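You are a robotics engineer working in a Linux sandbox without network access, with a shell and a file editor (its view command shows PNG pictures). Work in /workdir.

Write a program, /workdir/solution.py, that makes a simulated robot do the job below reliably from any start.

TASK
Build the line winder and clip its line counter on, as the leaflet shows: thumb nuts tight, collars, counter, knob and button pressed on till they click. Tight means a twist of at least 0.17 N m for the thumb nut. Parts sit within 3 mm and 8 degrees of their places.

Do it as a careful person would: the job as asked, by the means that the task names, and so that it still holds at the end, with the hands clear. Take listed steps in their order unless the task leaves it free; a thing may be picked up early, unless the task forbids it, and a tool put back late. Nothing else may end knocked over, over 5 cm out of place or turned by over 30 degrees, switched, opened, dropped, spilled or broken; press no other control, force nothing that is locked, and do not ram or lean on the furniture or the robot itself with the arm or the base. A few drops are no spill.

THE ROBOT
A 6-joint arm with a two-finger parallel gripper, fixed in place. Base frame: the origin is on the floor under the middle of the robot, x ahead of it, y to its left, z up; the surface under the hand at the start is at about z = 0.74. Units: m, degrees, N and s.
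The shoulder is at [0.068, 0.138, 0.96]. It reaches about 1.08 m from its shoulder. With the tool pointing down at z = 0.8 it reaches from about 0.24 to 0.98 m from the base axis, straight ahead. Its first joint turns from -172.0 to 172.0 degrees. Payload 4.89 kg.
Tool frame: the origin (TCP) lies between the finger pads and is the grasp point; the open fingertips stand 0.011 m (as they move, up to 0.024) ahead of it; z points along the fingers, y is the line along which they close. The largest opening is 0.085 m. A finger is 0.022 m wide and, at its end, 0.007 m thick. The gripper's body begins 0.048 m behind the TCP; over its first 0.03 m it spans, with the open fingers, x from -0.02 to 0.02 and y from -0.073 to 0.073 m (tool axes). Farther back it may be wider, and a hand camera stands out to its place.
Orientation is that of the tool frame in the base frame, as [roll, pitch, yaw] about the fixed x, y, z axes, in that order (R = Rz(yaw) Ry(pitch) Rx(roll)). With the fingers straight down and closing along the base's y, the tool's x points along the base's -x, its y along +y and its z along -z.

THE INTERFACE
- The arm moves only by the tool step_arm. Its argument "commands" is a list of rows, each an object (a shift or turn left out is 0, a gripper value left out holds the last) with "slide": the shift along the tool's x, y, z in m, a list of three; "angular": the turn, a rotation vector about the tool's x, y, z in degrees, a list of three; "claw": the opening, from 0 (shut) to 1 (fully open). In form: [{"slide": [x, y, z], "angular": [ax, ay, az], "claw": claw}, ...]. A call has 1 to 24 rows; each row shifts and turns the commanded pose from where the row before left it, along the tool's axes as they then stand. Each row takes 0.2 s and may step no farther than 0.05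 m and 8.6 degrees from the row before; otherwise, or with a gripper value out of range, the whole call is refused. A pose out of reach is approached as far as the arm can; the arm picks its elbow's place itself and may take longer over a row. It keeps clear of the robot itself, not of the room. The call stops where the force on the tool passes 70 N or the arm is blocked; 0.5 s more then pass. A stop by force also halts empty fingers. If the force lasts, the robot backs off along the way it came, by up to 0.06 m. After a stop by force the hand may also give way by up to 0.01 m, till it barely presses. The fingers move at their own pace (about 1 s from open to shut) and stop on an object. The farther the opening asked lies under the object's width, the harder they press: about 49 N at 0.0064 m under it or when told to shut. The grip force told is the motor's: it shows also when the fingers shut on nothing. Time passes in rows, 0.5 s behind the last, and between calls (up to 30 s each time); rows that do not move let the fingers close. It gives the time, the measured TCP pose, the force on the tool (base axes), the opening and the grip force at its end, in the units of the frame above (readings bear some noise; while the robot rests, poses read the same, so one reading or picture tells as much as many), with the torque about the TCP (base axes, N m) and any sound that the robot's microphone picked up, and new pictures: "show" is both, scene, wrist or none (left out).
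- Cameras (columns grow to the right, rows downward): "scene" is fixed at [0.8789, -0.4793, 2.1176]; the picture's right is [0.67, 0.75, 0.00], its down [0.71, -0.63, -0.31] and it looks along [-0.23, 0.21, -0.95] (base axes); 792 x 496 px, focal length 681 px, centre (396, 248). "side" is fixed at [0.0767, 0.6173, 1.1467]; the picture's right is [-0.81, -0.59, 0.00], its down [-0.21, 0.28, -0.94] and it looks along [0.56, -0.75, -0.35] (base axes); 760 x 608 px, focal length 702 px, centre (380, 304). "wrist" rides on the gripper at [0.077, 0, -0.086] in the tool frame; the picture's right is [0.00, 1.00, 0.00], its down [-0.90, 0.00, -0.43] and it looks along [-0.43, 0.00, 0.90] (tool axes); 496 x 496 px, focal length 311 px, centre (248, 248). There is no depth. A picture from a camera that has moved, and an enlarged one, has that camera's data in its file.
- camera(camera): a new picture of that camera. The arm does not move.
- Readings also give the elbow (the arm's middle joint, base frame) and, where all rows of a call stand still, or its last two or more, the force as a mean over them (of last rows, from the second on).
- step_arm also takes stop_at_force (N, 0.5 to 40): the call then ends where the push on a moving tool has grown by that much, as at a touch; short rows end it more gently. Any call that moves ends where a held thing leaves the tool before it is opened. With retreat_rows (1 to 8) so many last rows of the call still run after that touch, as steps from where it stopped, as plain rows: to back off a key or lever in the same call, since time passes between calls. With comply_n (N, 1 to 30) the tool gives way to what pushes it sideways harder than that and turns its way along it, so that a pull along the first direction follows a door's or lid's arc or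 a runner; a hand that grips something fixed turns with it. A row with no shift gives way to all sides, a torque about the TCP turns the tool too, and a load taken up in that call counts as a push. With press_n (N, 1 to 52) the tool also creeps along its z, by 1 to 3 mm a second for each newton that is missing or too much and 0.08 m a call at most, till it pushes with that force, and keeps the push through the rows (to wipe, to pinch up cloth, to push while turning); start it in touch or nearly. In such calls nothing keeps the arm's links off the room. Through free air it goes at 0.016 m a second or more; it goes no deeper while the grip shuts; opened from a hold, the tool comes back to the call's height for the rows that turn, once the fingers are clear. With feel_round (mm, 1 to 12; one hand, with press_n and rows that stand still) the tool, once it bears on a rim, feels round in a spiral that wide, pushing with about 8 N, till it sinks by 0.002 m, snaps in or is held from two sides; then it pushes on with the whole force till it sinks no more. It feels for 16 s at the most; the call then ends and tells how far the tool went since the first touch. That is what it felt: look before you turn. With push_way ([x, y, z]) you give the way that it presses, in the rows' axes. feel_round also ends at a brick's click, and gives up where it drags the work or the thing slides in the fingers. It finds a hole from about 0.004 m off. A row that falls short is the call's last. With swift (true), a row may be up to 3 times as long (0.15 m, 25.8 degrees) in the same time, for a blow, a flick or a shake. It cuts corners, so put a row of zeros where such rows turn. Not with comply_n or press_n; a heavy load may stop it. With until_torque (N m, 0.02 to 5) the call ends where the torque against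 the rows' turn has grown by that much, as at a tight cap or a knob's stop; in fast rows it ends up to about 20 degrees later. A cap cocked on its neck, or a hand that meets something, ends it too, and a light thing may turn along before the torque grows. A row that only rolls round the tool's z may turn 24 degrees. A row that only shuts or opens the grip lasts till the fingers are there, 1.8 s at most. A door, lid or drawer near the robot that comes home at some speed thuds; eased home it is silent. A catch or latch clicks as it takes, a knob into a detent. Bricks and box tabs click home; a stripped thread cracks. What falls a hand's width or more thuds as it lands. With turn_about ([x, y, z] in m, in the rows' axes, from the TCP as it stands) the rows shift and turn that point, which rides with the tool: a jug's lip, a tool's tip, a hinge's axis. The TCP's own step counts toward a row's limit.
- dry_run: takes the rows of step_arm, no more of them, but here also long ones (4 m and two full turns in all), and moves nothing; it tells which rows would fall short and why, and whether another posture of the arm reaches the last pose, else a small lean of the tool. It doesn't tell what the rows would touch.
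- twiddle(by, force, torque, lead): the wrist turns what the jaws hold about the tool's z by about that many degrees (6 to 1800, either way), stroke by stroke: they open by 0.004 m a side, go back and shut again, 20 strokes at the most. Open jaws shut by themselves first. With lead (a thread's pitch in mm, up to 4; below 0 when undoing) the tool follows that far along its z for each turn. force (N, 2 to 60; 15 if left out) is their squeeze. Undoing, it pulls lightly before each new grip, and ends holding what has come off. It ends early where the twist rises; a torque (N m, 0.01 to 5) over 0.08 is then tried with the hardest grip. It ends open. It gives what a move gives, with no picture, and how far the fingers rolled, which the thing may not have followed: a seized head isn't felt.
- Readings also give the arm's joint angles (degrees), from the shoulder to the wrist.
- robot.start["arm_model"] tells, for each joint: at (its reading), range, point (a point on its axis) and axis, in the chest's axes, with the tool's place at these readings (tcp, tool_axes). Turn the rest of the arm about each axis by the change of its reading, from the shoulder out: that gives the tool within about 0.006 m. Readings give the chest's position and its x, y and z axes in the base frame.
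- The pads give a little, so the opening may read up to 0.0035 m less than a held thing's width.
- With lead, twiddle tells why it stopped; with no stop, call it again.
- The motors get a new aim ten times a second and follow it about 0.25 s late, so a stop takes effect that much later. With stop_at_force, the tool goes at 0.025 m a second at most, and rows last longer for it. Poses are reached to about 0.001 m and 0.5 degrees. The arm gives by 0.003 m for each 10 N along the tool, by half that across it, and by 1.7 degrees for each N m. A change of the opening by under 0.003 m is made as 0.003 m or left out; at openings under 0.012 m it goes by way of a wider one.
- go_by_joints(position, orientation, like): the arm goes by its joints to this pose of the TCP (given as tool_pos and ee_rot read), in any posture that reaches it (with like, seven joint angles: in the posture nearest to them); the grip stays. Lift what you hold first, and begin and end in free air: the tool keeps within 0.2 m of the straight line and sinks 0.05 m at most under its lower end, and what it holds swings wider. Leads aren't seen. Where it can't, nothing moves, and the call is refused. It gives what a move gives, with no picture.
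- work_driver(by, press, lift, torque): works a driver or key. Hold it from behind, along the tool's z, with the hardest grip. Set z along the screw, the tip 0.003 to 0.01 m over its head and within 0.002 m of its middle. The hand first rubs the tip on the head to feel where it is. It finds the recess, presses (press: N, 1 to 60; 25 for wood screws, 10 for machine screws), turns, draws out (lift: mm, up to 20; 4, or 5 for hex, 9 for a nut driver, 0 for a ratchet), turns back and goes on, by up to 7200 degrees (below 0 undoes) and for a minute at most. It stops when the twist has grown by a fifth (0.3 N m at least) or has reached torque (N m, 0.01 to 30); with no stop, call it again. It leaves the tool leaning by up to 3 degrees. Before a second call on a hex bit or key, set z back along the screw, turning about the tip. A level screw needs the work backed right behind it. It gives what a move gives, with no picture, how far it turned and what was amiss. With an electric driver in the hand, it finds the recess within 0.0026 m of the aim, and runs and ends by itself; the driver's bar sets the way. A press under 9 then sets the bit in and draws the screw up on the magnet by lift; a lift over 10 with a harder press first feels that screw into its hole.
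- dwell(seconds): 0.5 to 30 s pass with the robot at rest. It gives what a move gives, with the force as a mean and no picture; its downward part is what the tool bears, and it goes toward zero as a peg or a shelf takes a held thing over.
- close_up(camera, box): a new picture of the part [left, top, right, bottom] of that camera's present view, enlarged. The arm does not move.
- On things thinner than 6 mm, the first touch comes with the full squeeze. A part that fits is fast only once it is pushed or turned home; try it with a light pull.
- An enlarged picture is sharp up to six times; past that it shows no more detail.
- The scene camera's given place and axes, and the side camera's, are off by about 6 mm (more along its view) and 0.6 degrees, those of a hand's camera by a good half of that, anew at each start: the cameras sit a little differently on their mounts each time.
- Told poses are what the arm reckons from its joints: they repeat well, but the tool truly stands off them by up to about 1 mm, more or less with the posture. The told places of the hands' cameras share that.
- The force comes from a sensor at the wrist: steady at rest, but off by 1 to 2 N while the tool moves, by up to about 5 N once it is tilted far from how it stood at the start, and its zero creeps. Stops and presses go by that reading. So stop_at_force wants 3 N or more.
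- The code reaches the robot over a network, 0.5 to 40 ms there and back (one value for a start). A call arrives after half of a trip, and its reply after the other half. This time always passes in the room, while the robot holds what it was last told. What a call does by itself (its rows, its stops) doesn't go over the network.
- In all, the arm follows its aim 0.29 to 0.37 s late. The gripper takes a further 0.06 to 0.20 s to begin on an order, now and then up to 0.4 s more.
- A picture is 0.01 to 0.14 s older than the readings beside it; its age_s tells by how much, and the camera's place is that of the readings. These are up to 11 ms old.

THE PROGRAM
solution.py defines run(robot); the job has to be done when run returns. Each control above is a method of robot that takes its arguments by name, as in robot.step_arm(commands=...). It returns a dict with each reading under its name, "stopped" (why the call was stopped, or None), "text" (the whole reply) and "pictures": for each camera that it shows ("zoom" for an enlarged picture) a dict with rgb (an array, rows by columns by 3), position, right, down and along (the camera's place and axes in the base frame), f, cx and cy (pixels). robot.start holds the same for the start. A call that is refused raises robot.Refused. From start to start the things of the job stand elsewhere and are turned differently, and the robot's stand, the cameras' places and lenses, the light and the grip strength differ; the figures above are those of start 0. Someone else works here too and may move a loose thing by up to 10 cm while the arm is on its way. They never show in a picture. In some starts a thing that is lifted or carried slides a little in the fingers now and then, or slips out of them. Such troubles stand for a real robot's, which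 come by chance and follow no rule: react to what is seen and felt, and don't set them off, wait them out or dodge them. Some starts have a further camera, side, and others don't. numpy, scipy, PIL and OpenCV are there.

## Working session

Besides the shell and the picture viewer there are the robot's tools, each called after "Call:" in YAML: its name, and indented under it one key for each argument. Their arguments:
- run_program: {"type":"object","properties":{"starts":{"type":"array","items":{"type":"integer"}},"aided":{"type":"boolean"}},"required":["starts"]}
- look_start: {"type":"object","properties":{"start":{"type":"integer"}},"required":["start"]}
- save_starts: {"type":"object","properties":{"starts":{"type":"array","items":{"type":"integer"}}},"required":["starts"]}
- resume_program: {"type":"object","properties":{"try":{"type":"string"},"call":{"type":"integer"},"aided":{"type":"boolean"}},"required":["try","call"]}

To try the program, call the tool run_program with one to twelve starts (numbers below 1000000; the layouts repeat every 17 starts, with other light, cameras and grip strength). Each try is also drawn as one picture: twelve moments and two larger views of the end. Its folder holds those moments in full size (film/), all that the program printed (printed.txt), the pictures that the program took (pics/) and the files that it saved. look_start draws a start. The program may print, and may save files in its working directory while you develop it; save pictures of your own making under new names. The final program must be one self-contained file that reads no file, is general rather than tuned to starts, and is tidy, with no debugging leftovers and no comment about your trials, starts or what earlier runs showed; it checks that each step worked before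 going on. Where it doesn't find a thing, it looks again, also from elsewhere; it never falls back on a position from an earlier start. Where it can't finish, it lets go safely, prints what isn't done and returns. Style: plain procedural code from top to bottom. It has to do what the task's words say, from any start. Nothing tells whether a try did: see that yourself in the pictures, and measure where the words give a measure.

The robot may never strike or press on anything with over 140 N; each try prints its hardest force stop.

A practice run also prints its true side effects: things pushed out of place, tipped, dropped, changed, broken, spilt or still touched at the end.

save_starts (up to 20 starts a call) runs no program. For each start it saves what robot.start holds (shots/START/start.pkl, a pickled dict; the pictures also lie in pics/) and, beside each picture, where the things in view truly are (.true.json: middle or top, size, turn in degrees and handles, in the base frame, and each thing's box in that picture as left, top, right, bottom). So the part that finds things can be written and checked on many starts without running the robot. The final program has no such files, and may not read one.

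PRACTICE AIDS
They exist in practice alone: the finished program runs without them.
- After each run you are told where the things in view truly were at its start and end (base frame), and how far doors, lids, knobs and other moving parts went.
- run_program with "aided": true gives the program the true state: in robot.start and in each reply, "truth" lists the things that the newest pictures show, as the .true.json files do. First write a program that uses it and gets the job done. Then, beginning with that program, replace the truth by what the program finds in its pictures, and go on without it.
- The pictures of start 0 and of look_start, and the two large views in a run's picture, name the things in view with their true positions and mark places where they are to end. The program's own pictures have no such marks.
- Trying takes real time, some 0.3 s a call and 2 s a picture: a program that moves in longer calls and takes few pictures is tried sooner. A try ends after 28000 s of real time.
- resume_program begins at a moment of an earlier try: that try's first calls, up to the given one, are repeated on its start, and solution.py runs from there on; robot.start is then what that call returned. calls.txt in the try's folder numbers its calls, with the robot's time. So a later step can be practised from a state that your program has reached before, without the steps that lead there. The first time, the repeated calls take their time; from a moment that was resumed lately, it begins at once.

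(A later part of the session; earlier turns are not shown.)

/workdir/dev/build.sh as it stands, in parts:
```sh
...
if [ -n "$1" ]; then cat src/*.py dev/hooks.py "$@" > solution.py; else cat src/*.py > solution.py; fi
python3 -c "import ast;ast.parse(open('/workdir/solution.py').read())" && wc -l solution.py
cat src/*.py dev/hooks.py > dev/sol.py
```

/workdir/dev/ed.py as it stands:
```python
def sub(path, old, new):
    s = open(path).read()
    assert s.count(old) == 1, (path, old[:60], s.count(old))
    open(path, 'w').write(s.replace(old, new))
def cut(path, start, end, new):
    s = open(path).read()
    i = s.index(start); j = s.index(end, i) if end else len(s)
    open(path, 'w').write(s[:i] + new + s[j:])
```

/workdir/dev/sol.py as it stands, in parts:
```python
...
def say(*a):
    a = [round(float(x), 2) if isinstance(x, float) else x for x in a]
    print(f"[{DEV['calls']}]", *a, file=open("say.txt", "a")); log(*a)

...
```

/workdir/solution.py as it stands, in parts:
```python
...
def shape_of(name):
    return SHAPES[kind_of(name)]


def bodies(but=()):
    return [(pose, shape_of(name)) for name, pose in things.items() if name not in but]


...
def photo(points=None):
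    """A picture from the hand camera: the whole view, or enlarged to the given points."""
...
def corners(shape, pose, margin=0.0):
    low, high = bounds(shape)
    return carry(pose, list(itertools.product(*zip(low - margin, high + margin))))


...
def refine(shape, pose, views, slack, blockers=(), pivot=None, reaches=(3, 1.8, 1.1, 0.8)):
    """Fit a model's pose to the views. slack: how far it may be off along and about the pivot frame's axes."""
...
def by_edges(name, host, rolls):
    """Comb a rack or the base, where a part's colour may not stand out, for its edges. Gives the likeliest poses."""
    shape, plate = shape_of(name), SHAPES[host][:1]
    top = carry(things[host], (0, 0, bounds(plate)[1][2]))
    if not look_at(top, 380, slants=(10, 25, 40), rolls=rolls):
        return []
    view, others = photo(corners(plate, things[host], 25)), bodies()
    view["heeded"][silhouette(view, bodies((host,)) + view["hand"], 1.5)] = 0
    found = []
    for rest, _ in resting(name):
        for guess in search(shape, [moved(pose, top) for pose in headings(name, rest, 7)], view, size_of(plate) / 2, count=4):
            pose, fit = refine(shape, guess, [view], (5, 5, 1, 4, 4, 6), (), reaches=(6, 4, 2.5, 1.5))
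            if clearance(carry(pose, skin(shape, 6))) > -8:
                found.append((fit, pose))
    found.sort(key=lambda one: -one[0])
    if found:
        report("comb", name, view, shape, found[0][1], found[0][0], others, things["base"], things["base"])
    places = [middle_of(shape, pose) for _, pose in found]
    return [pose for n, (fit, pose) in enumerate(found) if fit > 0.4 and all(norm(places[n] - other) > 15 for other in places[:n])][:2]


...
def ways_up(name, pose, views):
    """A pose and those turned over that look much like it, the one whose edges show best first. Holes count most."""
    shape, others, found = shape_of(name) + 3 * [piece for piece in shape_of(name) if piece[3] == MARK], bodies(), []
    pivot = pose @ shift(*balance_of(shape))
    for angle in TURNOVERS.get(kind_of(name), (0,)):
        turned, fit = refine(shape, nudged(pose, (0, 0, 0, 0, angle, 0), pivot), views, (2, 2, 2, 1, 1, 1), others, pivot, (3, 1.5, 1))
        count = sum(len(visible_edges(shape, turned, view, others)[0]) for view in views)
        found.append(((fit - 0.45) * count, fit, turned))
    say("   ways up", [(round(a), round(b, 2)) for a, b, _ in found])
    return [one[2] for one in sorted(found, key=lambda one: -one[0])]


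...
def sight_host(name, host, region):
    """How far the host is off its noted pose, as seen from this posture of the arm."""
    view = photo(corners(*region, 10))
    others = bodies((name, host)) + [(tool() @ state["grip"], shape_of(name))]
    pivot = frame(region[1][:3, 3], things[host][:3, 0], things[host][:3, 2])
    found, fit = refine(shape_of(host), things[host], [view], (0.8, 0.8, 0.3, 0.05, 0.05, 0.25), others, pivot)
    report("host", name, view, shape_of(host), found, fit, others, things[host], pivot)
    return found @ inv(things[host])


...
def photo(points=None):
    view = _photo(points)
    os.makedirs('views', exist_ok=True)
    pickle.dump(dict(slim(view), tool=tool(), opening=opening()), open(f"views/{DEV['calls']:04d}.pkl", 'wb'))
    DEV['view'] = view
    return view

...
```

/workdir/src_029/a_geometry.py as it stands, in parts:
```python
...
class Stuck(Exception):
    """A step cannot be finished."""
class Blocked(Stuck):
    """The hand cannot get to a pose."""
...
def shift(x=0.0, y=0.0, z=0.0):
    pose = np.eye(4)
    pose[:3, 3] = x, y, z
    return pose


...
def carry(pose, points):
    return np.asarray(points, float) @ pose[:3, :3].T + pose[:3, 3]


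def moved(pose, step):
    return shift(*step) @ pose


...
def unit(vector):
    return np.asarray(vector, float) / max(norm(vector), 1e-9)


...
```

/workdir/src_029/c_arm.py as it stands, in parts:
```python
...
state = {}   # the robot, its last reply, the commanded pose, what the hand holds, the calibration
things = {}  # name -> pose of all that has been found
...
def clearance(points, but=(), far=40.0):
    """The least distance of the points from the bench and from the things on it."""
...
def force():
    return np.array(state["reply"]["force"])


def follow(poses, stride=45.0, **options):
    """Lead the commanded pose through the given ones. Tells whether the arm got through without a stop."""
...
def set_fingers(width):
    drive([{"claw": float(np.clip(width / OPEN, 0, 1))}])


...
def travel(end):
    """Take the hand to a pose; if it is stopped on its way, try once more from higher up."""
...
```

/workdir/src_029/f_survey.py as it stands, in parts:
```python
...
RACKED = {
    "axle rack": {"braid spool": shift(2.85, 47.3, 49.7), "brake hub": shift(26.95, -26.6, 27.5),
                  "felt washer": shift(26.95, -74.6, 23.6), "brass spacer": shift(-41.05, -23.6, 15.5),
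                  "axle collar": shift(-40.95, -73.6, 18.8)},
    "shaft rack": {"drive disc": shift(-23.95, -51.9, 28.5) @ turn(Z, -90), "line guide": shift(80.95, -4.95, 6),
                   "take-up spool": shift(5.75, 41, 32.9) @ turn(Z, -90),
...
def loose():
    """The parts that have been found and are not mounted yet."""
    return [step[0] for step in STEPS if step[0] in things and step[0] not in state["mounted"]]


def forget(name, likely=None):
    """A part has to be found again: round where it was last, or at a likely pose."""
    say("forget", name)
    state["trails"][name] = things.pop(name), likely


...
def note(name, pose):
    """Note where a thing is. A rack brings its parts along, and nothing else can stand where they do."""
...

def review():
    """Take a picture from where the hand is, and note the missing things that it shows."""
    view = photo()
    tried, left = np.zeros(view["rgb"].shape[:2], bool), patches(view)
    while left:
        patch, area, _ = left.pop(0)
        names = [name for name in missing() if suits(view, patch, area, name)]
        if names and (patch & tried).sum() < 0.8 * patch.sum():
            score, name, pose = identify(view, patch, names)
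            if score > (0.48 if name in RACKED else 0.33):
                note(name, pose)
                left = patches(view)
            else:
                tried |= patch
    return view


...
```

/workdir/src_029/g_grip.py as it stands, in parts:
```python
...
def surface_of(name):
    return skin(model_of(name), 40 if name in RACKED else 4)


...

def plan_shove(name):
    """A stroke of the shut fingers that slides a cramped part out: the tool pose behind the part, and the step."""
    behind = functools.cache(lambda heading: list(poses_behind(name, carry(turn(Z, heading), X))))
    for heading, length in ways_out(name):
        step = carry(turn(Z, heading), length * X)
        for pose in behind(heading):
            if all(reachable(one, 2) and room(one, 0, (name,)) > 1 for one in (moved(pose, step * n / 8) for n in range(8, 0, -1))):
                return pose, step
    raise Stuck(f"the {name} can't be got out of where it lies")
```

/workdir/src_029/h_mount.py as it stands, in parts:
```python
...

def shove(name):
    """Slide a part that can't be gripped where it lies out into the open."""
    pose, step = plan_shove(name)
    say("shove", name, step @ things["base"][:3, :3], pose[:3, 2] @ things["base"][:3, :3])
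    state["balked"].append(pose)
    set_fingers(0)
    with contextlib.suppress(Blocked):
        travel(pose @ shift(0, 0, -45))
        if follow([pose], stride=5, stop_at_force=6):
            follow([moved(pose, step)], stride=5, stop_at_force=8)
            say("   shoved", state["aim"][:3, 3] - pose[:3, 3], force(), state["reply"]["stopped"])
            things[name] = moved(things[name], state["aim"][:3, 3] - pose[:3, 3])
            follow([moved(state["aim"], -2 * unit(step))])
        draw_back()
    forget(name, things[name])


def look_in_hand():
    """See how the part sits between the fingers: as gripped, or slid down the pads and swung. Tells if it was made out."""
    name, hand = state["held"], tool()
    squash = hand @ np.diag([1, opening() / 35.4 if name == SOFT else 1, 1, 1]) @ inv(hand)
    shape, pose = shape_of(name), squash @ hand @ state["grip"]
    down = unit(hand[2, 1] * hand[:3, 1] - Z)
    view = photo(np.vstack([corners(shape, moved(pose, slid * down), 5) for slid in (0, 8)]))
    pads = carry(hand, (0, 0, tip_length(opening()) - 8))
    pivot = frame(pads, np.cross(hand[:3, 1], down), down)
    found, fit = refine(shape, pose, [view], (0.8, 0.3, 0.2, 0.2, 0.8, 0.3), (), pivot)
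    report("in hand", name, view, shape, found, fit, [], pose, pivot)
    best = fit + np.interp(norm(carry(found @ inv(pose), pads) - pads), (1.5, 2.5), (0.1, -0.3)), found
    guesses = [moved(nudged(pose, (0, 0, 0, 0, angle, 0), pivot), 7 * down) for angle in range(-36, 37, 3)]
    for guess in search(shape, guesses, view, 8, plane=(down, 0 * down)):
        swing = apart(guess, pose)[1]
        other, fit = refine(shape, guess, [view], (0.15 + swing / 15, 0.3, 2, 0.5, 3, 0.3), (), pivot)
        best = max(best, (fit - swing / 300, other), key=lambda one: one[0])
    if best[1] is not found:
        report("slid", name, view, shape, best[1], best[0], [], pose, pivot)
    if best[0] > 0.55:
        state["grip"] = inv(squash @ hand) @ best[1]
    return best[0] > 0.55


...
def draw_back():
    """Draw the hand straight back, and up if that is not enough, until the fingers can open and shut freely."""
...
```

```bash
cd /workdir && cat src/d_vision.py src/e_base.py; sed -n 60,212p src/a_geometry.py
```

```text
# ---------------------------------------------------------------- seeing

def as_view(picture, on_hand=True):
    """A picture with its camera's pose, prepared for finding edges."""
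    told = shift(*np.array(picture["position"]) * 1000)
    told[:3, :3] = Rotation.from_matrix(np.array([picture["right"], picture["down"], picture["along"]]).T).as_matrix()
    rgb = np.asarray(picture["rgb"], np.float32)
    tones = cv2.GaussianBlur(np.log(rgb + 25), (0, 0), 0.9)
    grain = float(np.median(np.linalg.norm(np.gradient(tones, axis=1), axis=2)))
    hand = [(tool() @ pose, shape) for pose, shape in hand_bodies(opening())[:-1]] if on_hand else []
    return dict(told=told, pose=told @ state["lens"] if on_hand else told, f=picture["f"], rgb=rgb, tones=tones,
                centre=np.array([picture["cx"], picture["cy"]]) - 0.5, grain=grain, hand=hand,
                heeded=np.ones(rgb.shape[:2], np.float32))


def pixels(view, points):
    local = carry(inv(view["pose"]), points)
    return view["centre"] + view["f"] * local[..., :2] / np.maximum(local[..., 2:], 1.0)


def rays(view, spots):
    flat = (np.asarray(spots, float) - view["centre"]) / view["f"]
    return np.concatenate([flat, np.ones_like(flat[..., :1])], -1) @ view["pose"][:3, :3].T


def on_level(view, spots, height):
    way, eye = rays(view, spots), view["pose"][:3, 3]
    return eye + way * (height - eye[2]) / np.minimum(way[..., 2:], -1e-3)


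def photo(points=None):
    """A picture from the hand camera: the whole view, or enlarged to the given points."""
    robot = state["robot"]
    if points is not None:
        spots = pixels(dict(state["wrist"], pose=tool() @ CAMERA), points)
        size = 2 * state["wrist"]["centre"][0] + 1
        low, high = np.clip(spots.min(0), 0, size), np.clip(spots.max(0), 0, size)
        half = int(max((high - low).max() / 2 + 8, size / 12 + 1))
        if half < 0.45 * size:
            u, v = np.clip((low + high) / 2, half, size - half).astype(int).tolist()
            return as_view(robot.close_up(camera="wrist", box=[u - half, v - half, u + half, v + half])["pictures"]["zoom"])
    return as_view(robot.camera(camera="wrist")["pictures"]["wrist"])


def corners(shape, pose, margin=0.0):
    low, high = bounds(shape)
    return carry(pose, list(itertools.product(*zip(low - margin, high + margin))))


def visible_edges(shape, pose, view, blockers, spacing=4.0):
    """The model's edge points that the view shows: where they are, their pixels, their normals in the picture."""
    eye = view["pose"][:3, 3]
    scale = view["f"] / max(norm(pose[:3, 3] - eye), 60)
    points, directions = outline(shape, carry(inv(pose), eye), max(0.7, spacing / scale))
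    points, ahead = carry(pose, points), carry(pose, points + 0.05 * directions)
    spots = pixels(view, points)
    along = pixels(view, ahead) - spots
    length = np.linalg.norm(along, axis=1)
    keep = (spots > 3).all(1) & (spots < np.array(view["rgb"].shape[1::-1]) - 4).all(1) & (length > 0.005 * scale)
    keep[keep] = ~hidden([(pose, shape)] + blockers, points[keep], eye)
    keep[keep] = ~hidden(view["hand"], points[keep], eye, 0.6)
    return points[keep], spots[keep], (along[keep] / length[keep, None])[:, ::-1] * (1, -1)


def in_sight(name, pose, stand):
    """The share of a part at a pose that no other thing hides from the hand camera, with the tool at a stand."""
    return 1 - hidden(bodies((name,)), carry(pose, skin(shape_of(name), 8)), (stand @ CAMERA)[:3, 3]).mean()


def edge_strength(view, slope):
    return np.clip((slope - 1.5 * view["grain"]) / (0.035 + view["grain"]), 0, 1)


def edge_matches(shape, pose, view, blockers, reach):
    """For each visible edge point the picture's edges beside it: their offsets in mm and their strengths."""
    points, spots, normals = visible_edges(shape, pose, view, blockers)
    if len(points) < 8:
        return None
    sight = points - view["pose"][:3, 3]
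    pixel_size = (sight @ view["pose"][:3, 2])[:, None] / view["f"]
    steps = np.arange(-1 - (span := int(max(4, reach / np.median(pixel_size)))), span + 2)
    tangents, profile = normals[:, ::-1] * (1, -1), 0
    for aside in (-1.5, 0, 1.5):
        grid = ((spots + aside * tangents)[:, None] + normals[:, None] * steps[:, None]).astype(np.float32)
        profile += cv2.remap(view["tones"], grid[..., 0], grid[..., 1], cv2.INTER_LINEAR,
                             borderMode=cv2.BORDER_REPLICATE) / 3
    slope = np.linalg.norm(np.gradient(profile, axis=1), axis=2)
    before, at, after = slope[:, :-2], slope[:, 1:-1], slope[:, 2:]
    peak = (at > before) & (at >= after)
    offsets = steps[1:-1] + peak * 0.5 * (before - after) / np.minimum(before - 2 * at + after, -1e-6)
    strength = peak * edge_strength(view, at) * np.sqrt(at / (at.max(1, keepdims=True) + 1e-9))
    planes = np.cross(rays(view, spots), rays(view, spots + tangents))
    planes /= np.linalg.norm(planes, axis=1, keepdims=True)
    per_pixel = ((rays(view, spots + normals) - rays(view, spots)) * planes).sum(1, keepdims=True) * view["f"] * pixel_size
    return dict(points=points, planes=planes, offsets=offsets * per_pixel, strength=strength,
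                pixel=float(np.median(pixel_size)))


def leverage(match, pivot):
    """How each edge point moves across its edge for a shift and a turn about the pivot frame."""
    planes = match["planes"] @ pivot[:3, :3]
    return np.hstack([planes, np.radians(np.cross(carry(inv(pivot), match["points"]), planes))])


def solve_edges(matches, levers, so_far, slack, reach):
    """The step that brings the edge points onto picture edges, held back by a prior; and the share that fits."""
    step, prior = np.zeros(len(slack)), np.diag(1 / np.square(slack))
    for width in np.array([0.6, 0.45, 0.35, 0.25, 0.2]) * reach:
        normal, pull, fits = prior.copy(), -prior @ so_far, []
        for match, lever in zip(matches, levers):
            blur = max(width, 0.7 * match["pixel"])
            miss = match["offsets"] - (lever @ step)[:, None]
            likely = match["strength"] * np.exp(-0.5 * (miss / blur) ** 2)
            fits.append((match["strength"] * (np.abs(miss) < max(0.45, 1.1 * match["pixel"]))).max(1))
            likely = likely / (likely.sum(1, keepdims=True) + 0.15) / (6 * blur ** 2)
            normal += (lever * likely.sum(1, keepdims=True)).T @ lever
            pull += lever.T @ (likely * match["offsets"]).sum(1)
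        step = np.linalg.solve(normal, pull)
    return step, float(np.concatenate(fits).mean())


def refine(shape, pose, views, slack, blockers=(), pivot=None, reaches=(3, 1.8, 1.1, 0.8)):
    """Fit a model's pose to the views. slack: how far it may be off along and about the pivot frame's axes."""
    pivot = shift(*pose[:3, 3]) if pivot is None else pivot
    twist, fit = np.zeros(6), 0.0
    for reach in reaches:
        matches = [edge_matches(shape, nudged(pose, twist, pivot), view, list(blockers), reach) for view in views]
        matches = [match for match in matches if match]
        if not matches:
            return pose, 0.0
        levers = [leverage(match, pivot @ shift(*twist[:3])) for match in matches]
        step, fit = solve_edges(matches, levers, twist, np.array(slack, float), reach)
        twist = twist + step
    return nudged(pose, twist, pivot), fit


def edge_maps(view, shrink):
    """The strength of the picture's edges in each of eight directions, at a coarser scale."""
    if shrink not in view.setdefault("maps", {}):
        tones = cv2.resize(view["tones"], None, fx=1 / shrink, fy=1 / shrink, interpolation=cv2.INTER_AREA)
        down, right = np.gradient(tones, axis=(0, 1))
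        maps = []
        for angle in np.arange(8) * np.pi / 8:
            c, s = float(np.cos(angle)), float(np.sin(angle))
            slope = np.linalg.norm(c * right + s * down, axis=2) - np.linalg.norm(c * down - s * right, axis=2)
            maps.append(cv2.GaussianBlur(np.clip(slope / (0.07 + 0.01 * shrink), 0, 1), (0, 0), 0.8))
        view["maps"][shrink] = np.array(maps) * cv2.resize(view["heeded"], tones.shape[1::-1], interpolation=cv2.INTER_AREA)
    return view["maps"][shrink]


def search(shape, poses, view, radius, blockers=(), plane=(X, Y), count=3):
    """The best few of the poses, each shifted in a plane by up to radius, by how well their edges show."""
    scale = view["f"] / norm(poses[0][:3, 3] - view["pose"][:3, 3])
    grain = max(min(radius / 14, 2), size_of(shape) / 70, 0.8, 1 / scale)
    shrink = max(1, round(grain * scale * 0.9))
    maps = edge_maps(view, shrink)
    ticks = np.arange(-int(radius / grain), int(radius / grain) + 1) * grain
    shifts = np.array([a * plane[0] + b * plane[1] for a in ticks for b in ticks if np.hypot(a, b) <= radius])
    results = []
    for pose in poses:
        points, _, normals = visible_edges(shape, pose, view, list(blockers), 2.5 * shrink)
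        if len(points) < 8:
            continue
        every = len(points) // (130 if len(shifts) < 2000 else 60) + 1
        points, normals = points[::every], normals[::every]
        layer = np.round(np.arctan2(normals[:, 1], normals[:, 0]) * 8 / np.pi).astype(int) % 8
        spots = ((pixels(view, points + shifts[:, None]) + 0.5) / shrink).astype(int)
        u, v = np.clip(spots[..., 0], 0, maps.shape[2] - 1), np.clip(spots[..., 1], 0, maps.shape[1] - 1)
        scores = (maps[layer, v, u] * ((u == spots[..., 0]) & (v == spots[..., 1]))).mean(1)
        results.append((scores.max(), moved(pose, shifts[scores.argmax()])))
    best = []
    for _, pose in sorted(results, key=lambda result: -result[0]):
        if all(apart(pose, other)[0] > 6 or apart(pose, other)[1] > 20 for other in best):
            best.append(pose)
        if len(best) == count:
            break
    return best


def silhouette(view, solids, swell=0.0):
    """The pixels that the (pose, shape) bodies cover."""
    mask = np.zeros(view["rgb"].shape[:2], np.uint8)
    back = inv(view["pose"])
    for pose, shape in solids:
        for axis, centre, half, role in shape:
            if role != MARK:
                points = carry(pose, skin([(axis, centre, half + swell, role)], half.max() / 3))
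                points = points[carry(back, points)[:, 2] > 15]
                if len(points) > 2:
                    cv2.fillConvexPoly(mask, cv2.convexHull(np.round(pixels(view, points)).astype(np.int32)), 1)
    return mask > 0


# ---------------------------------------------------------------- finding the base

def viewpoints(target, distance, rolls=(0, 45, -45, 90, -90, 135, -135, 163, -163), slants=(15,), shares=(1, 0.85, 0.7)):
    """Tool poses that look at a point from a distance, slanting so many degrees from straight above."""
    sight = carry(turn(X, 10), Z)  # the point shows above the picture's middle, clear of the fingers
    for share, slant, roll in itertools.product(shares, slants, rolls):
        pose = rolled(target, -Z, roll) @ turn(Y, 15.5 - slant)
        pose = moved(pose, target - carry(pose @ CAMERA, share * distance * sight))
        if (reachable(pose, 2) and room(pose, opening()) > 20
                and not hidden(bodies(), np.array([target + 30 * Z]), (pose @ CAMERA)[:3, 3]).any()):
            yield pose


def look_at(target, distance, **choices):
    """Take the camera to the first viewpoint that there is. Tells whether there was one."""
    for pose in itertools.islice(viewpoints(np.asarray(target, float), distance, **choices), 3):
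        with contextlib.suppress(Blocked):
            travel(pose)
            return True
    return False


def blue_plates(view):
    """The large blue patches within reach, the most likely first: each one's middle and its long side's heading."""
    rgb = cv2.GaussianBlur(view["rgb"], (0, 0), 1)
    blue = np.log((rgb[..., 2] + 12) / (rgb[..., 0] + 12))
    ticks = np.arange(-1100, 1100, 4.0)
    x, y = np.meshgrid(ticks, ticks)
    spots = pixels(view, np.dstack([x, y, np.full_like(x, state["bench"] + 10)])).astype(np.float32)
    plan = cv2.remap(blue, spots[..., 0], spots[..., 1], cv2.INTER_LINEAR) * (np.hypot(x, y) < 1100)
    mask = cv2.morphologyEx((plan > 0.7).astype(np.uint8), cv2.MORPH_CLOSE, np.ones((5, 5)))
    mask = cv2.morphologyEx(mask, cv2.MORPH_OPEN, cv2.getStructuringElement(cv2.MORPH_ELLIPSE, (17, 17)))
    count, labels = cv2.connectedComponents(mask)
    plates = []
    for label in range(1, count):
        patch = labels == label
        middle, sides, heading = cv2.minAreaRect(np.float32([x[patch], y[patch]]).T)
        likeness = np.median(plan[patch]) - abs(np.log(16 * patch.sum() / 60000))
        plates.append((likeness, np.r_[middle, state["bench"]], heading + 90 * (sides[0] > sides[1])))
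    return [plate[1:] for plate in sorted(plates, key=lambda plate: -plate[0])]


def base_near(place):
    """The base's pose and a picture of it, if it stands near the place."""
    for _ in range(3):
        if not look_at(place, 470, slants=(10, 25, 40)):
            return None
        view = photo()
        plates = [plate for plate in blue_plates(view) if norm(plate[0] - place) < 300]
        if not plates:
            return None
        guesses = [shift(*plates[0][0]) @ turn(Z, plates[0][1] + half + more)
                   for half in (0, 180) for more in range(-12, 13, 2)]
        fits = [refine(SHAPES["base"], guess, [view], (9, 9, 3, 0.2, 0.2, 3), reaches=(9, 6, 4, 3))
                for guess in search(SHAPES["base"], guesses, view, 45, count=4)]
        pose, fit = max(fits, key=lambda found: found[1])
        if fit > 0.5 and norm(pose[:3, 3] - place) < 90:
            return pose, view
        place = plates[0][0]
    return None


def find_base():
    """Try the blue patches that the scene camera shows; else swing the hand camera round. Gives a picture of it."""
    places = [plate[0] for plate in blue_plates(as_view(state["robot"].start["pictures"]["scene"], False))]
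    places += [carry(turn(Z, heading), (620, 0, state["bench"])) for heading in (0, 35, -35, 70, -70)]
    for place in places:
        if found := base_near(place):
            things["base"] = shift(*found[0][:2, 3], state["bench"]) @ turn(Z, rotation_of(found[0])[2])
            measure_cast(found[1])
            return found[1]
    raise Stuck("the base was not found")


def feel_bench():
    """Touch the base's plate with the fingertips: that gives the height of everything."""
    set_fingers(20)
    over = rolled(carry(things["base"], (15, -85, 22 + tip_length(20))), -Z, 0)
    travel(over)
    if follow([moved(over, -24 * Z)], stride=4, stop_at_force=4):
        raise Stuck("the base's plate was not felt")
    state["bench"] = things["base"][2, 3] = tool()[2, 3] - tip_length(opening()) - 10
    follow([over])
    set_fingers(OPEN)


def calibrate():
    """Fit the hand camera's true seat and the base's pose together, to views of the base from all sides."""
    views = []
    for x, y, roll, distance, slant in ((-10, 0, 0, 340, 15), (10, 95, 40, 200, 35), (-45, -65, 85, 220, 20),
                                        (0, 90, 160, 200, 20), (-20, -40, 160, 300, 35), (0, 95, -80, 260, 15),
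                                        (-40, -60, -160, 240, 20), (-20, 60, -120, 190, 30)):
        target = carry(things["base"], (x, y, 45 if y > 0 else 10))
        if look_at(target, distance, rolls=(roll,), slants=(slant, 25, 10)):
            views.append(photo(corners([box((0, 0, 0), (140, 140, 20))], shift(*target))))
    twist, slack = np.zeros(12), np.array([10, 10, 0.1, 0.01, 0.01, 2, 4, 4, 4, 0.5, 0.5, 0.5])
    for reach in (24, 18, 14, 10, 8, 6, 4, 3, 2, 1.5, 1.2, 1):
        base, matches, levers = nudged(things["base"], twist[:6], things["base"]), [], []
        for view in views:
            view["pose"] = view["told"] @ shift(*twist[6:9]) @ turn(twist[9:])
            if match := edge_matches(SHAPES["base"], base, view, [], reach):
                matches.append(match)
                levers.append(np.hstack([leverage(match, base), -leverage(match, view["pose"])]))
        step, fit = solve_edges(matches, levers, twist, slack, reach)
        twist += step
    if len(views) < 4 or fit < 0.4:
        raise Stuck("the hand camera could not be calibrated")
    things["base"] = nudged(things["base"], twist[:6], things["base"])
    state["lens"] = shift(*twist[6:9]) @ turn(twist[9:])


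def begin(robot):
    things.clear()
    state.update(robot=robot, reply=robot.start, hands={}, bench=740.0, held=None, grip=None, lens=np.eye(4),
                 clicked=False, balked=[], mounted=[], trails={}, sighted=[])
    state.update(aim=tool(), wrist=as_view(robot.start["pictures"]["wrist"]))
    measure_arm(robot.start)


def moved(pose, step):
    return shift(*step) @ pose


def norm(vector):
    return float(np.linalg.norm(vector))


def unit(vector):
    return np.asarray(vector, float) / max(norm(vector), 1e-9)


def rotation_of(pose):
    return Rotation.from_matrix(pose[:3, :3]).as_rotvec(degrees=True)


def angle_between(a, b):
    return float(np.degrees(np.arccos(np.clip(unit(a) @ unit(b), -1, 1))))


def apart(a, b):
    """Distance and angle between two poses."""
    return norm(a[:3, 3] - b[:3, 3]), norm(rotation_of(inv(a) @ b))


def nudged(pose, twist, pivot):
    """The pose shifted by twist[:3] and turned by twist[3:] about a pivot, all in the pivot frame's axes."""
    return pivot @ shift(*twist[:3]) @ turn(twist[3:]) @ inv(pivot) @ pose


def box(centre, size, role=SOLID):
    return None, np.array(centre, float), np.array(size, float) / 2, role


def rod(centre, diameter, length, axis=2, role=SOLID):
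    half = np.full(3, diameter / 2)
    half[axis] = length / 2
    return axis, np.array(centre, float), half, role


def placed(shape, offset):
    return [(axis, centre + offset, half, role) for axis, centre, half, role in shape]


def bounds(shape):
    return (np.min([centre - half for _, centre, half, _ in shape], axis=0),
            np.max([centre + half for _, centre, half, _ in shape], axis=0))


def middle_of(shape, pose):
    return carry(pose, np.mean(bounds(shape), axis=0))


def balance_of(shape):
    """About where a shape's weight acts."""
    return np.average([centre for _, centre, _, _ in shape], axis=0, weights=[half.prod() * (role != MARK) for _, _, half, role in shape])


def size_of(shape):
    return norm(np.ptp(bounds(shape), axis=0))


def spread(half, spacing):
    count = max(1, int(2 * half / spacing))
    return ((np.arange(count) + 0.5) / count * 2 - 1) * half


def outline(shape, eye, spacing):
    """Points along the edges and the contours of a shape as seen from eye, and their directions."""
    points, directions, axes = [], [], np.eye(3)
    for axis, centre, half, role in shape:
        if role == BULK:
            continue
        lines = []
        if axis is None:
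            for a in range(3):
                i, j = (a + 1) % 3, (a + 2) % 3
                lines += [(a, s * half[i] * axes[i] + t * half[j] * axes[j]) for s in (-1, 1) for t in (-1, 1)]
        else:
            i, j = (axis + 1) % 3, (axis + 2) % 3
            around = spread(np.pi, min(spacing / half[i], 0.5))[:, None]
            for end in (-1, 1):
                points.append(centre + half[i] * (np.cos(around) * axes[i] + np.sin(around) * axes[j])
                              + end * half[axis] * axes[axis])
                directions.append(np.cos(around) * axes[j] - np.sin(around) * axes[i])
            sight = eye - centre
            facing = np.arctan2(sight[j], sight[i])
            grazing = np.arccos(min(1.0, half[i] / max(np.hypot(sight[i], sight[j]), 1e-6)))
            lines += [(axis, half[i] * (np.cos(a) * axes[i] + np.sin(a) * axes[j]))
                      for a in (facing - grazing, facing + grazing)]
        for a, offset in lines:
            if 2 * half[a] > spacing:
                along = spread(half[a], spacing)[:, None]
                points.append(centre + offset + along * axes[a])
                directions.append(np.ones_like(along) * axes[a])
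    return np.vstack(points), np.vstack(directions)


def skin(shape, spacing):
    """Points all over the surface of a shape."""
    points = []
    for axis, centre, half, role in shape:
        if role == MARK:
            continue
        ticks = [np.linspace(-1, 1, int(np.ceil(2 * h / spacing)) + 1) for h in half]
        cube = np.stack(np.meshgrid(*ticks), -1).reshape(-1, 3)
        cube = cube[np.abs(cube).max(1) > 0.999]
        if axis is not None:
            ring = [(axis + 1) % 3, (axis + 2) % 3]
            cube[:, ring] *= (np.abs(cube[:, ring]).max(1) / (np.linalg.norm(cube[:, ring], axis=1) + 1e-9))[:, None]
        points.append(centre + cube * half)
    return np.vstack(points)


def distance_to(shape, points):
    """Signed distance of each point from a shape."""
    nearest = np.full(len(points), np.inf)
    for axis, centre, half, role in shape:
        if role == MARK:
            continue
        offset = np.abs(points - centre)
        if axis is None:
            out = offset - half
        else:
            i, j = (axis + 1) % 3, (axis + 2) % 3
            out = np.stack([np.hypot(offset[:, i], offset[:, j]) - half[i], offset[:, axis] - half[axis]], 1)
        nearest = np.minimum(nearest, np.linalg.norm(np.maximum(out, 0), axis=1) + np.minimum(out.max(1), 0))
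    return nearest


def hidden(bodies, points, eye, swell=-0.3):
    """Which of the points one of the (pose, shape) bodies hides from eye."""
    covered = np.zeros(len(points), bool)
    for pose, shape in bodies:
        back = inv(pose)
        start = carry(back, points)
        way = carry(back, eye) - start
        way[np.abs(way) < 1e-9] = 1e-9
        for axis, centre, half, role in shape:
            if role == MARK:
                continue
            origin, half = start - centre, half + swell
            first, second = (-half - origin) / way, (half - origin) / way
            enter, leave = np.minimum(first, second).max(1), np.maximum(first, second).min(1)
            if axis is not None:
                ring = [(axis + 1) % 3, (axis + 2) % 3]
                a, b = (way[:, ring] ** 2).sum(1), (origin[:, ring] * way[:, ring]).sum(1)
                root = np.sqrt(np.maximum(b * b - a * ((origin[:, ring] ** 2).sum(1) - half[ring[0]] ** 2), 0))
                enter, leave = np.maximum(enter, (-b - root) / a), np.minimum(leave, (root - b) / a)
            covered |= (leave > np.maximum(enter, 0)) & (enter < 1)
    return covered
```

```bash
cd /workdir && python3 - <<'E'
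import sys; sys.path.insert(0,'dev')
from ed import *
sub('src/f_survey.py','''            if score > (0.48 if name in RACKED else 0.33):
                note(name, pose)''','''            if score > (0.48 if name in RACKED else 0.33) and (name in RACKED or stands_free(name, pose)):
                note(name, pose)''')
sub('src/f_survey.py','''def review():''','''def stands_free(name, pose):
    """Whether a part at a pose keeps clear of the base, the racks and the leaflet."""
    return clearance(carry(pose, surface_of(name)) + 5 * Z, loose()) > 2


def review():''')
cut('src/h_mount.py','def shove(name):','def look_in_hand','''def shove(name):
    """Slide a part that can't be gripped where it lies out into the open."""
    with contextlib.suppress(Blocked):
        pose, step = plan_shove(name)
        say("shove", name, step @ things["base"][:3, :3], pose[:3, 2] @ things["base"][:3, :3])
        state["balked"].append(pose)
        set_fingers(0)
        travel(pose @ shift(0, 0, -45))
        if follow([pose], stride=5, stop_at_force=6):
            follow([moved(pose, step)], stride=5, stop_at_force=8)
            say("   shoved", state["aim"][:3, 3] - pose[:3, 3], force(), state["reply"]["stopped"])
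            things[name] = moved(things[name], state["aim"][:3, 3] - pose[:3, 3])
            follow([moved(state["aim"], -2 * unit(step))])
        draw_back()


''')
sub('src/h_mount.py','''        shove(name)
        return None
''','''        if any(lay is pose for pose in state["sighted"]):  # only after a close look
            shove(name)
        forget(name, things[name])
        return None
''')
sub('src/g_grip.py','''raise Stuck(f"the {name} can't be got out''','''raise Blocked(f"the {name} can't be got out''')
E
dev/res.sh 029_start125 613; grep -c . runs/029_start125/calls.txt; sed -n 610,616p runs/029_start125/calls.txt | cut -c1-150
```

```text
2118 solution.py
CK, LAST = '029_start125/ck_0613_counter_shoe.pkl', 20
614
610 1169.6 s step_arm
611 1170.7 s step_arm
612 1172.4 s step_arm
613 1172.4 s close_up
614 1204.3 s step_arm
```

Call:
resume_program:
  try: "029_start125"
  call: 613

```text
start 125: the program ran to its end; ended at 1564 s after 198 calls; force stops 0; side effects: none; picture: runs/030_start125/film.png
truly, at the start (base frame, m): axle upright middle [0.538, 0.77, 0.777], turned 130.0 degrees; brake hub middle [0.99, 0.218, 0.768], turned 45.0 degrees; felt washer middle [1.024, 0.184, 0.764], turned 45.0 degrees; braid spool middle [0.921, 0.253, 0.79], turned 45.0 degrees; brass spacer middle [0.94, 0.172, 0.756], turned 45.0 degrees; drive disc middle [0.404, 0.524, 0.769], turned -45.0 degrees; empty take-up spool middle [0.359, 0.611, 0.773], turned -45.0 degrees; counter rail middle [0.624, 0.102, 0.752], turned -31.0 degrees; counter shoe middle [1.009, 0.393, 0.751], turned 74.0 degrees; line guide middle [0.445, 0.632, 0.779], turned -45.0 degrees; tool block middle [0.459, 0.298, 0.747], turned -88.0 degrees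; axle collar middle [0.975, 0.137, 0.759], turned 45.0 degrees; shaft collar middle [0.44, 0.561, 0.757], turned -45.0 degrees; clip-on line counter middle [0.749, 0.132, 0.758], turned -10.0 degrees; thumb nut middle [0.861, 0.334, 0.747], turned 138.0 degrees; thumb nut middle [0.715, 0.255, 0.747], turned -21.0 degrees
truly, at the end (base frame, m): axle upright middle [0.673, 0.448, 0.787], turned -149.0 degrees; brake hub middle [0.645, 0.476, 0.808], turned -135.0 degrees; felt washer middle [0.652, 0.468, 0.807], turned -135.0 degrees; braid spool middle [0.675, 0.447, 0.807], turned 45.0 degrees; brass spacer middle [0.7, 0.421, 0.807], turned 45.0 degrees; drive disc middle [0.552, 0.516, 0.788], turned -45.0 degrees; empty take-up spool middle [0.529, 0.494, 0.787], turned -45.0 degrees; counter rail middle [0.644, 0.346, 0.762], turned -45.0 degrees; counter shoe middle [0.638, 0.341, 0.775], turned -45.0 degrees; line guide middle [0.549, 0.432, 0.783], turned -45.0 degrees; tool block middle [0.606, 0.571, 0.819], turned 135.0 degrees; axle collar middle [0.712, 0.409, 0.808], turned -135.0 degrees; shaft collar middle [0.504, 0.469, 0.788], turned -45.0 degrees; clip-on line counter middle [0.644, 0.347, 0.804], turned -45.0 degrees; thumb nut middle [0.606, 0.384, 0.771], turned -72.0 degrees; thumb nut middle [0.681, 0.309, 0.771], turned -24.0 degrees
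mounted 20
```

```bash
cd /workdir && cat > dev/final.py <<'E'
import glob,re,ast
s=''.join(open(f).read() for f in sorted(glob.glob('/workdir/src/*.py')))
def sub(old,new):
    global s
    assert s.count(old)==1,(old,s.count(old)); s=s.replace(old,new)
s,n=re.subn(r' +say\("LOST".*\n','        print(f"The {name} slipped out of the fingers.")\n',s); assert n==1
s,n=re.subn(r' +if (best\[1\]|found|best\[1\] is not found):\n +report\(.*\n','',s); assert n==3
s=re.sub(r'(?m)^ +(say|report)\(.*\n','',s)
sub('found, fit = refine(shape_of(host), things[host], [view], (0.8, 0.8, 0.3, 0.05, 0.05, 0.25), others, pivot)','found, _ = refine(shape_of(host), things[host], [view], (0.8, 0.8, 0.3, 0.05, 0.05, 0.25), others, pivot)')
sub('found.append(((fit - 0.45) * count, fit, turned))\n    return [one[2] for one in sorted(found, key=lambda one: -one[0])]','found.append(((fit - 0.45) * count, turned))\n    return [turned for _, turned in sorted(found, key=lambda one: -one[0])]')
sub('view, others = photo(corners(plate, things[host], 25)), bodies()','view = photo(corners(plate, things[host], 25))')
ast.parse(s); open('/workdir/solution.py','w').write(s)
print(len(s.splitlines()),'lines; longest',max(map(len,s.splitlines())))
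E
python3 dev/final.py; python3 -m pyflakes solution.py 2>&1 | head; python3 - <<'E'
import ast,collections
s=open('/workdir/solution.py').read(); t=ast.parse(s)
# unused locals / unused top-level names / undefined names
import builtins
top={n.name for n in t.body if isinstance(n,(ast.FunctionDef,ast.ClassDef))}|{x.id for n in t.body if isinstance(n,ast.Assign) for tg in n.targets for x in ast.walk(tg) if isinstance(x,ast.Name)}
imports={(a.asname or a.name) for n in t.body if isinstance(n,(ast.Import,ast.ImportFrom)) for a in n.names}
loads=collections.Counter(x.id for x in ast.walk(t) if isinstance(x,ast.Name) and isinstance(x.ctx,ast.Load))
print('unused top',[n for n in top|imports if not loads[n]])
for f in t.body:
    if isinstance(f,ast.FunctionDef):
        st={x.id for x in ast.walk(f) if isinstance(x,ast.Name) and isinstance(x.ctx,ast.Store)}|{a.arg for x in ast.walk(f) if isinstance(x,ast.arguments) for a in x.args+([x.vararg] if x.vararg else [])+([x.kwarg] if x.kwarg else [])}|{x.name for x in ast.walk(f) if isinstance(x,(ast.FunctionDef,ast.ExceptHandler)) and x is not f and x.name}
        ld={x.id for x in ast.walk(f) if isinstance(x,ast.Name) and isinstance(x.ctx,ast.Load)}
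        if st-ld-{'_'}: print(f.name,'unused',st-ld-{'_'})
        if ld-st-top-imports-set(dir(builtins)): print(f.name,'UNDEFINED',ld-st-top-imports-set(dir(builtins)))
for i,l in enumerate(s.splitlines(),1):
    if len(l)>130: print(i,len(l),l.strip()[:70])
E
grep -n "#" solution.py | grep -v "# ------"; grep -n "open(\|pickle\|truth\|print(" solution.py
```

```text
1996 lines; longest 138
python3.13: No module named pyflakes
unused top ['placed']
find_leaflet unused {'row'}
115 138 return np.average([centre for _, centre, _, _ in shape], axis=0, weigh
941 132 similar = silhouette(view, bodies(unlike + ["base"]), 1.5) | on_base(S
1160 135 return [pose for n, (fit, pose) in enumerate(found) if fit > 0.4 and a
1200 131 for stand in max(pairs, key=lambda pair: min(0.8, *(in_sight(name, mov
1211 135 turned, fit = refine(shape, nudged(pose, (0, 0, 0, 0, angle, 0), pivot
1422 135 return sorted((rest for rest, _ in resting(name) if not 1 < tilt_of(na
1504 132 if all(reachable(one, 2) and room(one, 0, (name,)) > 1 for one in (mov
1625 132 return [box((0, 0, run_in / 2), (min(high[0] - low[0], 20) if name != 
17:SOLID, MARK, BULK = "solid", "mark", "bulk"  # body with edges, edges alone (holes, labels), body alone
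214:# The base's frame lies on the bench under the middle of its plate: x to the back, y to the motor's side.
215:# Upright parts have their origin under their foot, round ones in the middle, with their bore along y.
279:CAMERA = frame((77, 0, -86), Y, (-0.4306, 0, 0.9025))  # the hand camera in the tool's frame
280:state = {}   # the robot, its last reply, the commanded pose, what the hand holds, the calibration
281:things = {}  # name -> pose of all that has been found
754:    sight = carry(turn(X, 10), Z)  # the point shows above the picture's middle, clear of the fingers
871:# Tints as (log red/green, log blue/green), and the tints of the parts that are not just grey, black or white.
886:             "jog button": (0, 180)}  # turns about y that hardly change a part's outline
887:SIDES = (0, 45, -45, 90, -90), (160, -160, -135, 135, -90)  # rolls of the wrist, for looks from either side
1267:# Where the pads may pinch a part: the middle between them, the axis they close along, the width there,
1268:# and how far past that middle the fingertips should reach.
1294:STEEP = -0.52  # the most that the tool's z may rise
1432:        return None  # it would lie on a finger, and only its foot is wide enough to slide off that
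1509:# part, what it goes on, its seat there, the way it goes on, how far from the first touch to the seat
1533:SOFT = "felt washer"  # goes oval in a firm grip, and springs back slowly from the first touch
1534:TIGHT = 0.17  # N m
1916:        if any(lay is pose for pose in state["sighted"]):  # only after a close look
1934:        print(f"The {name} slipped out of the fingers.")
1991:        print("The line winder is built.")
1993:        print(f"Stopped: {trouble}. Not done:", ", ".join(step[0] for step in STEPS if step[0] not in state["mounted"]))
```

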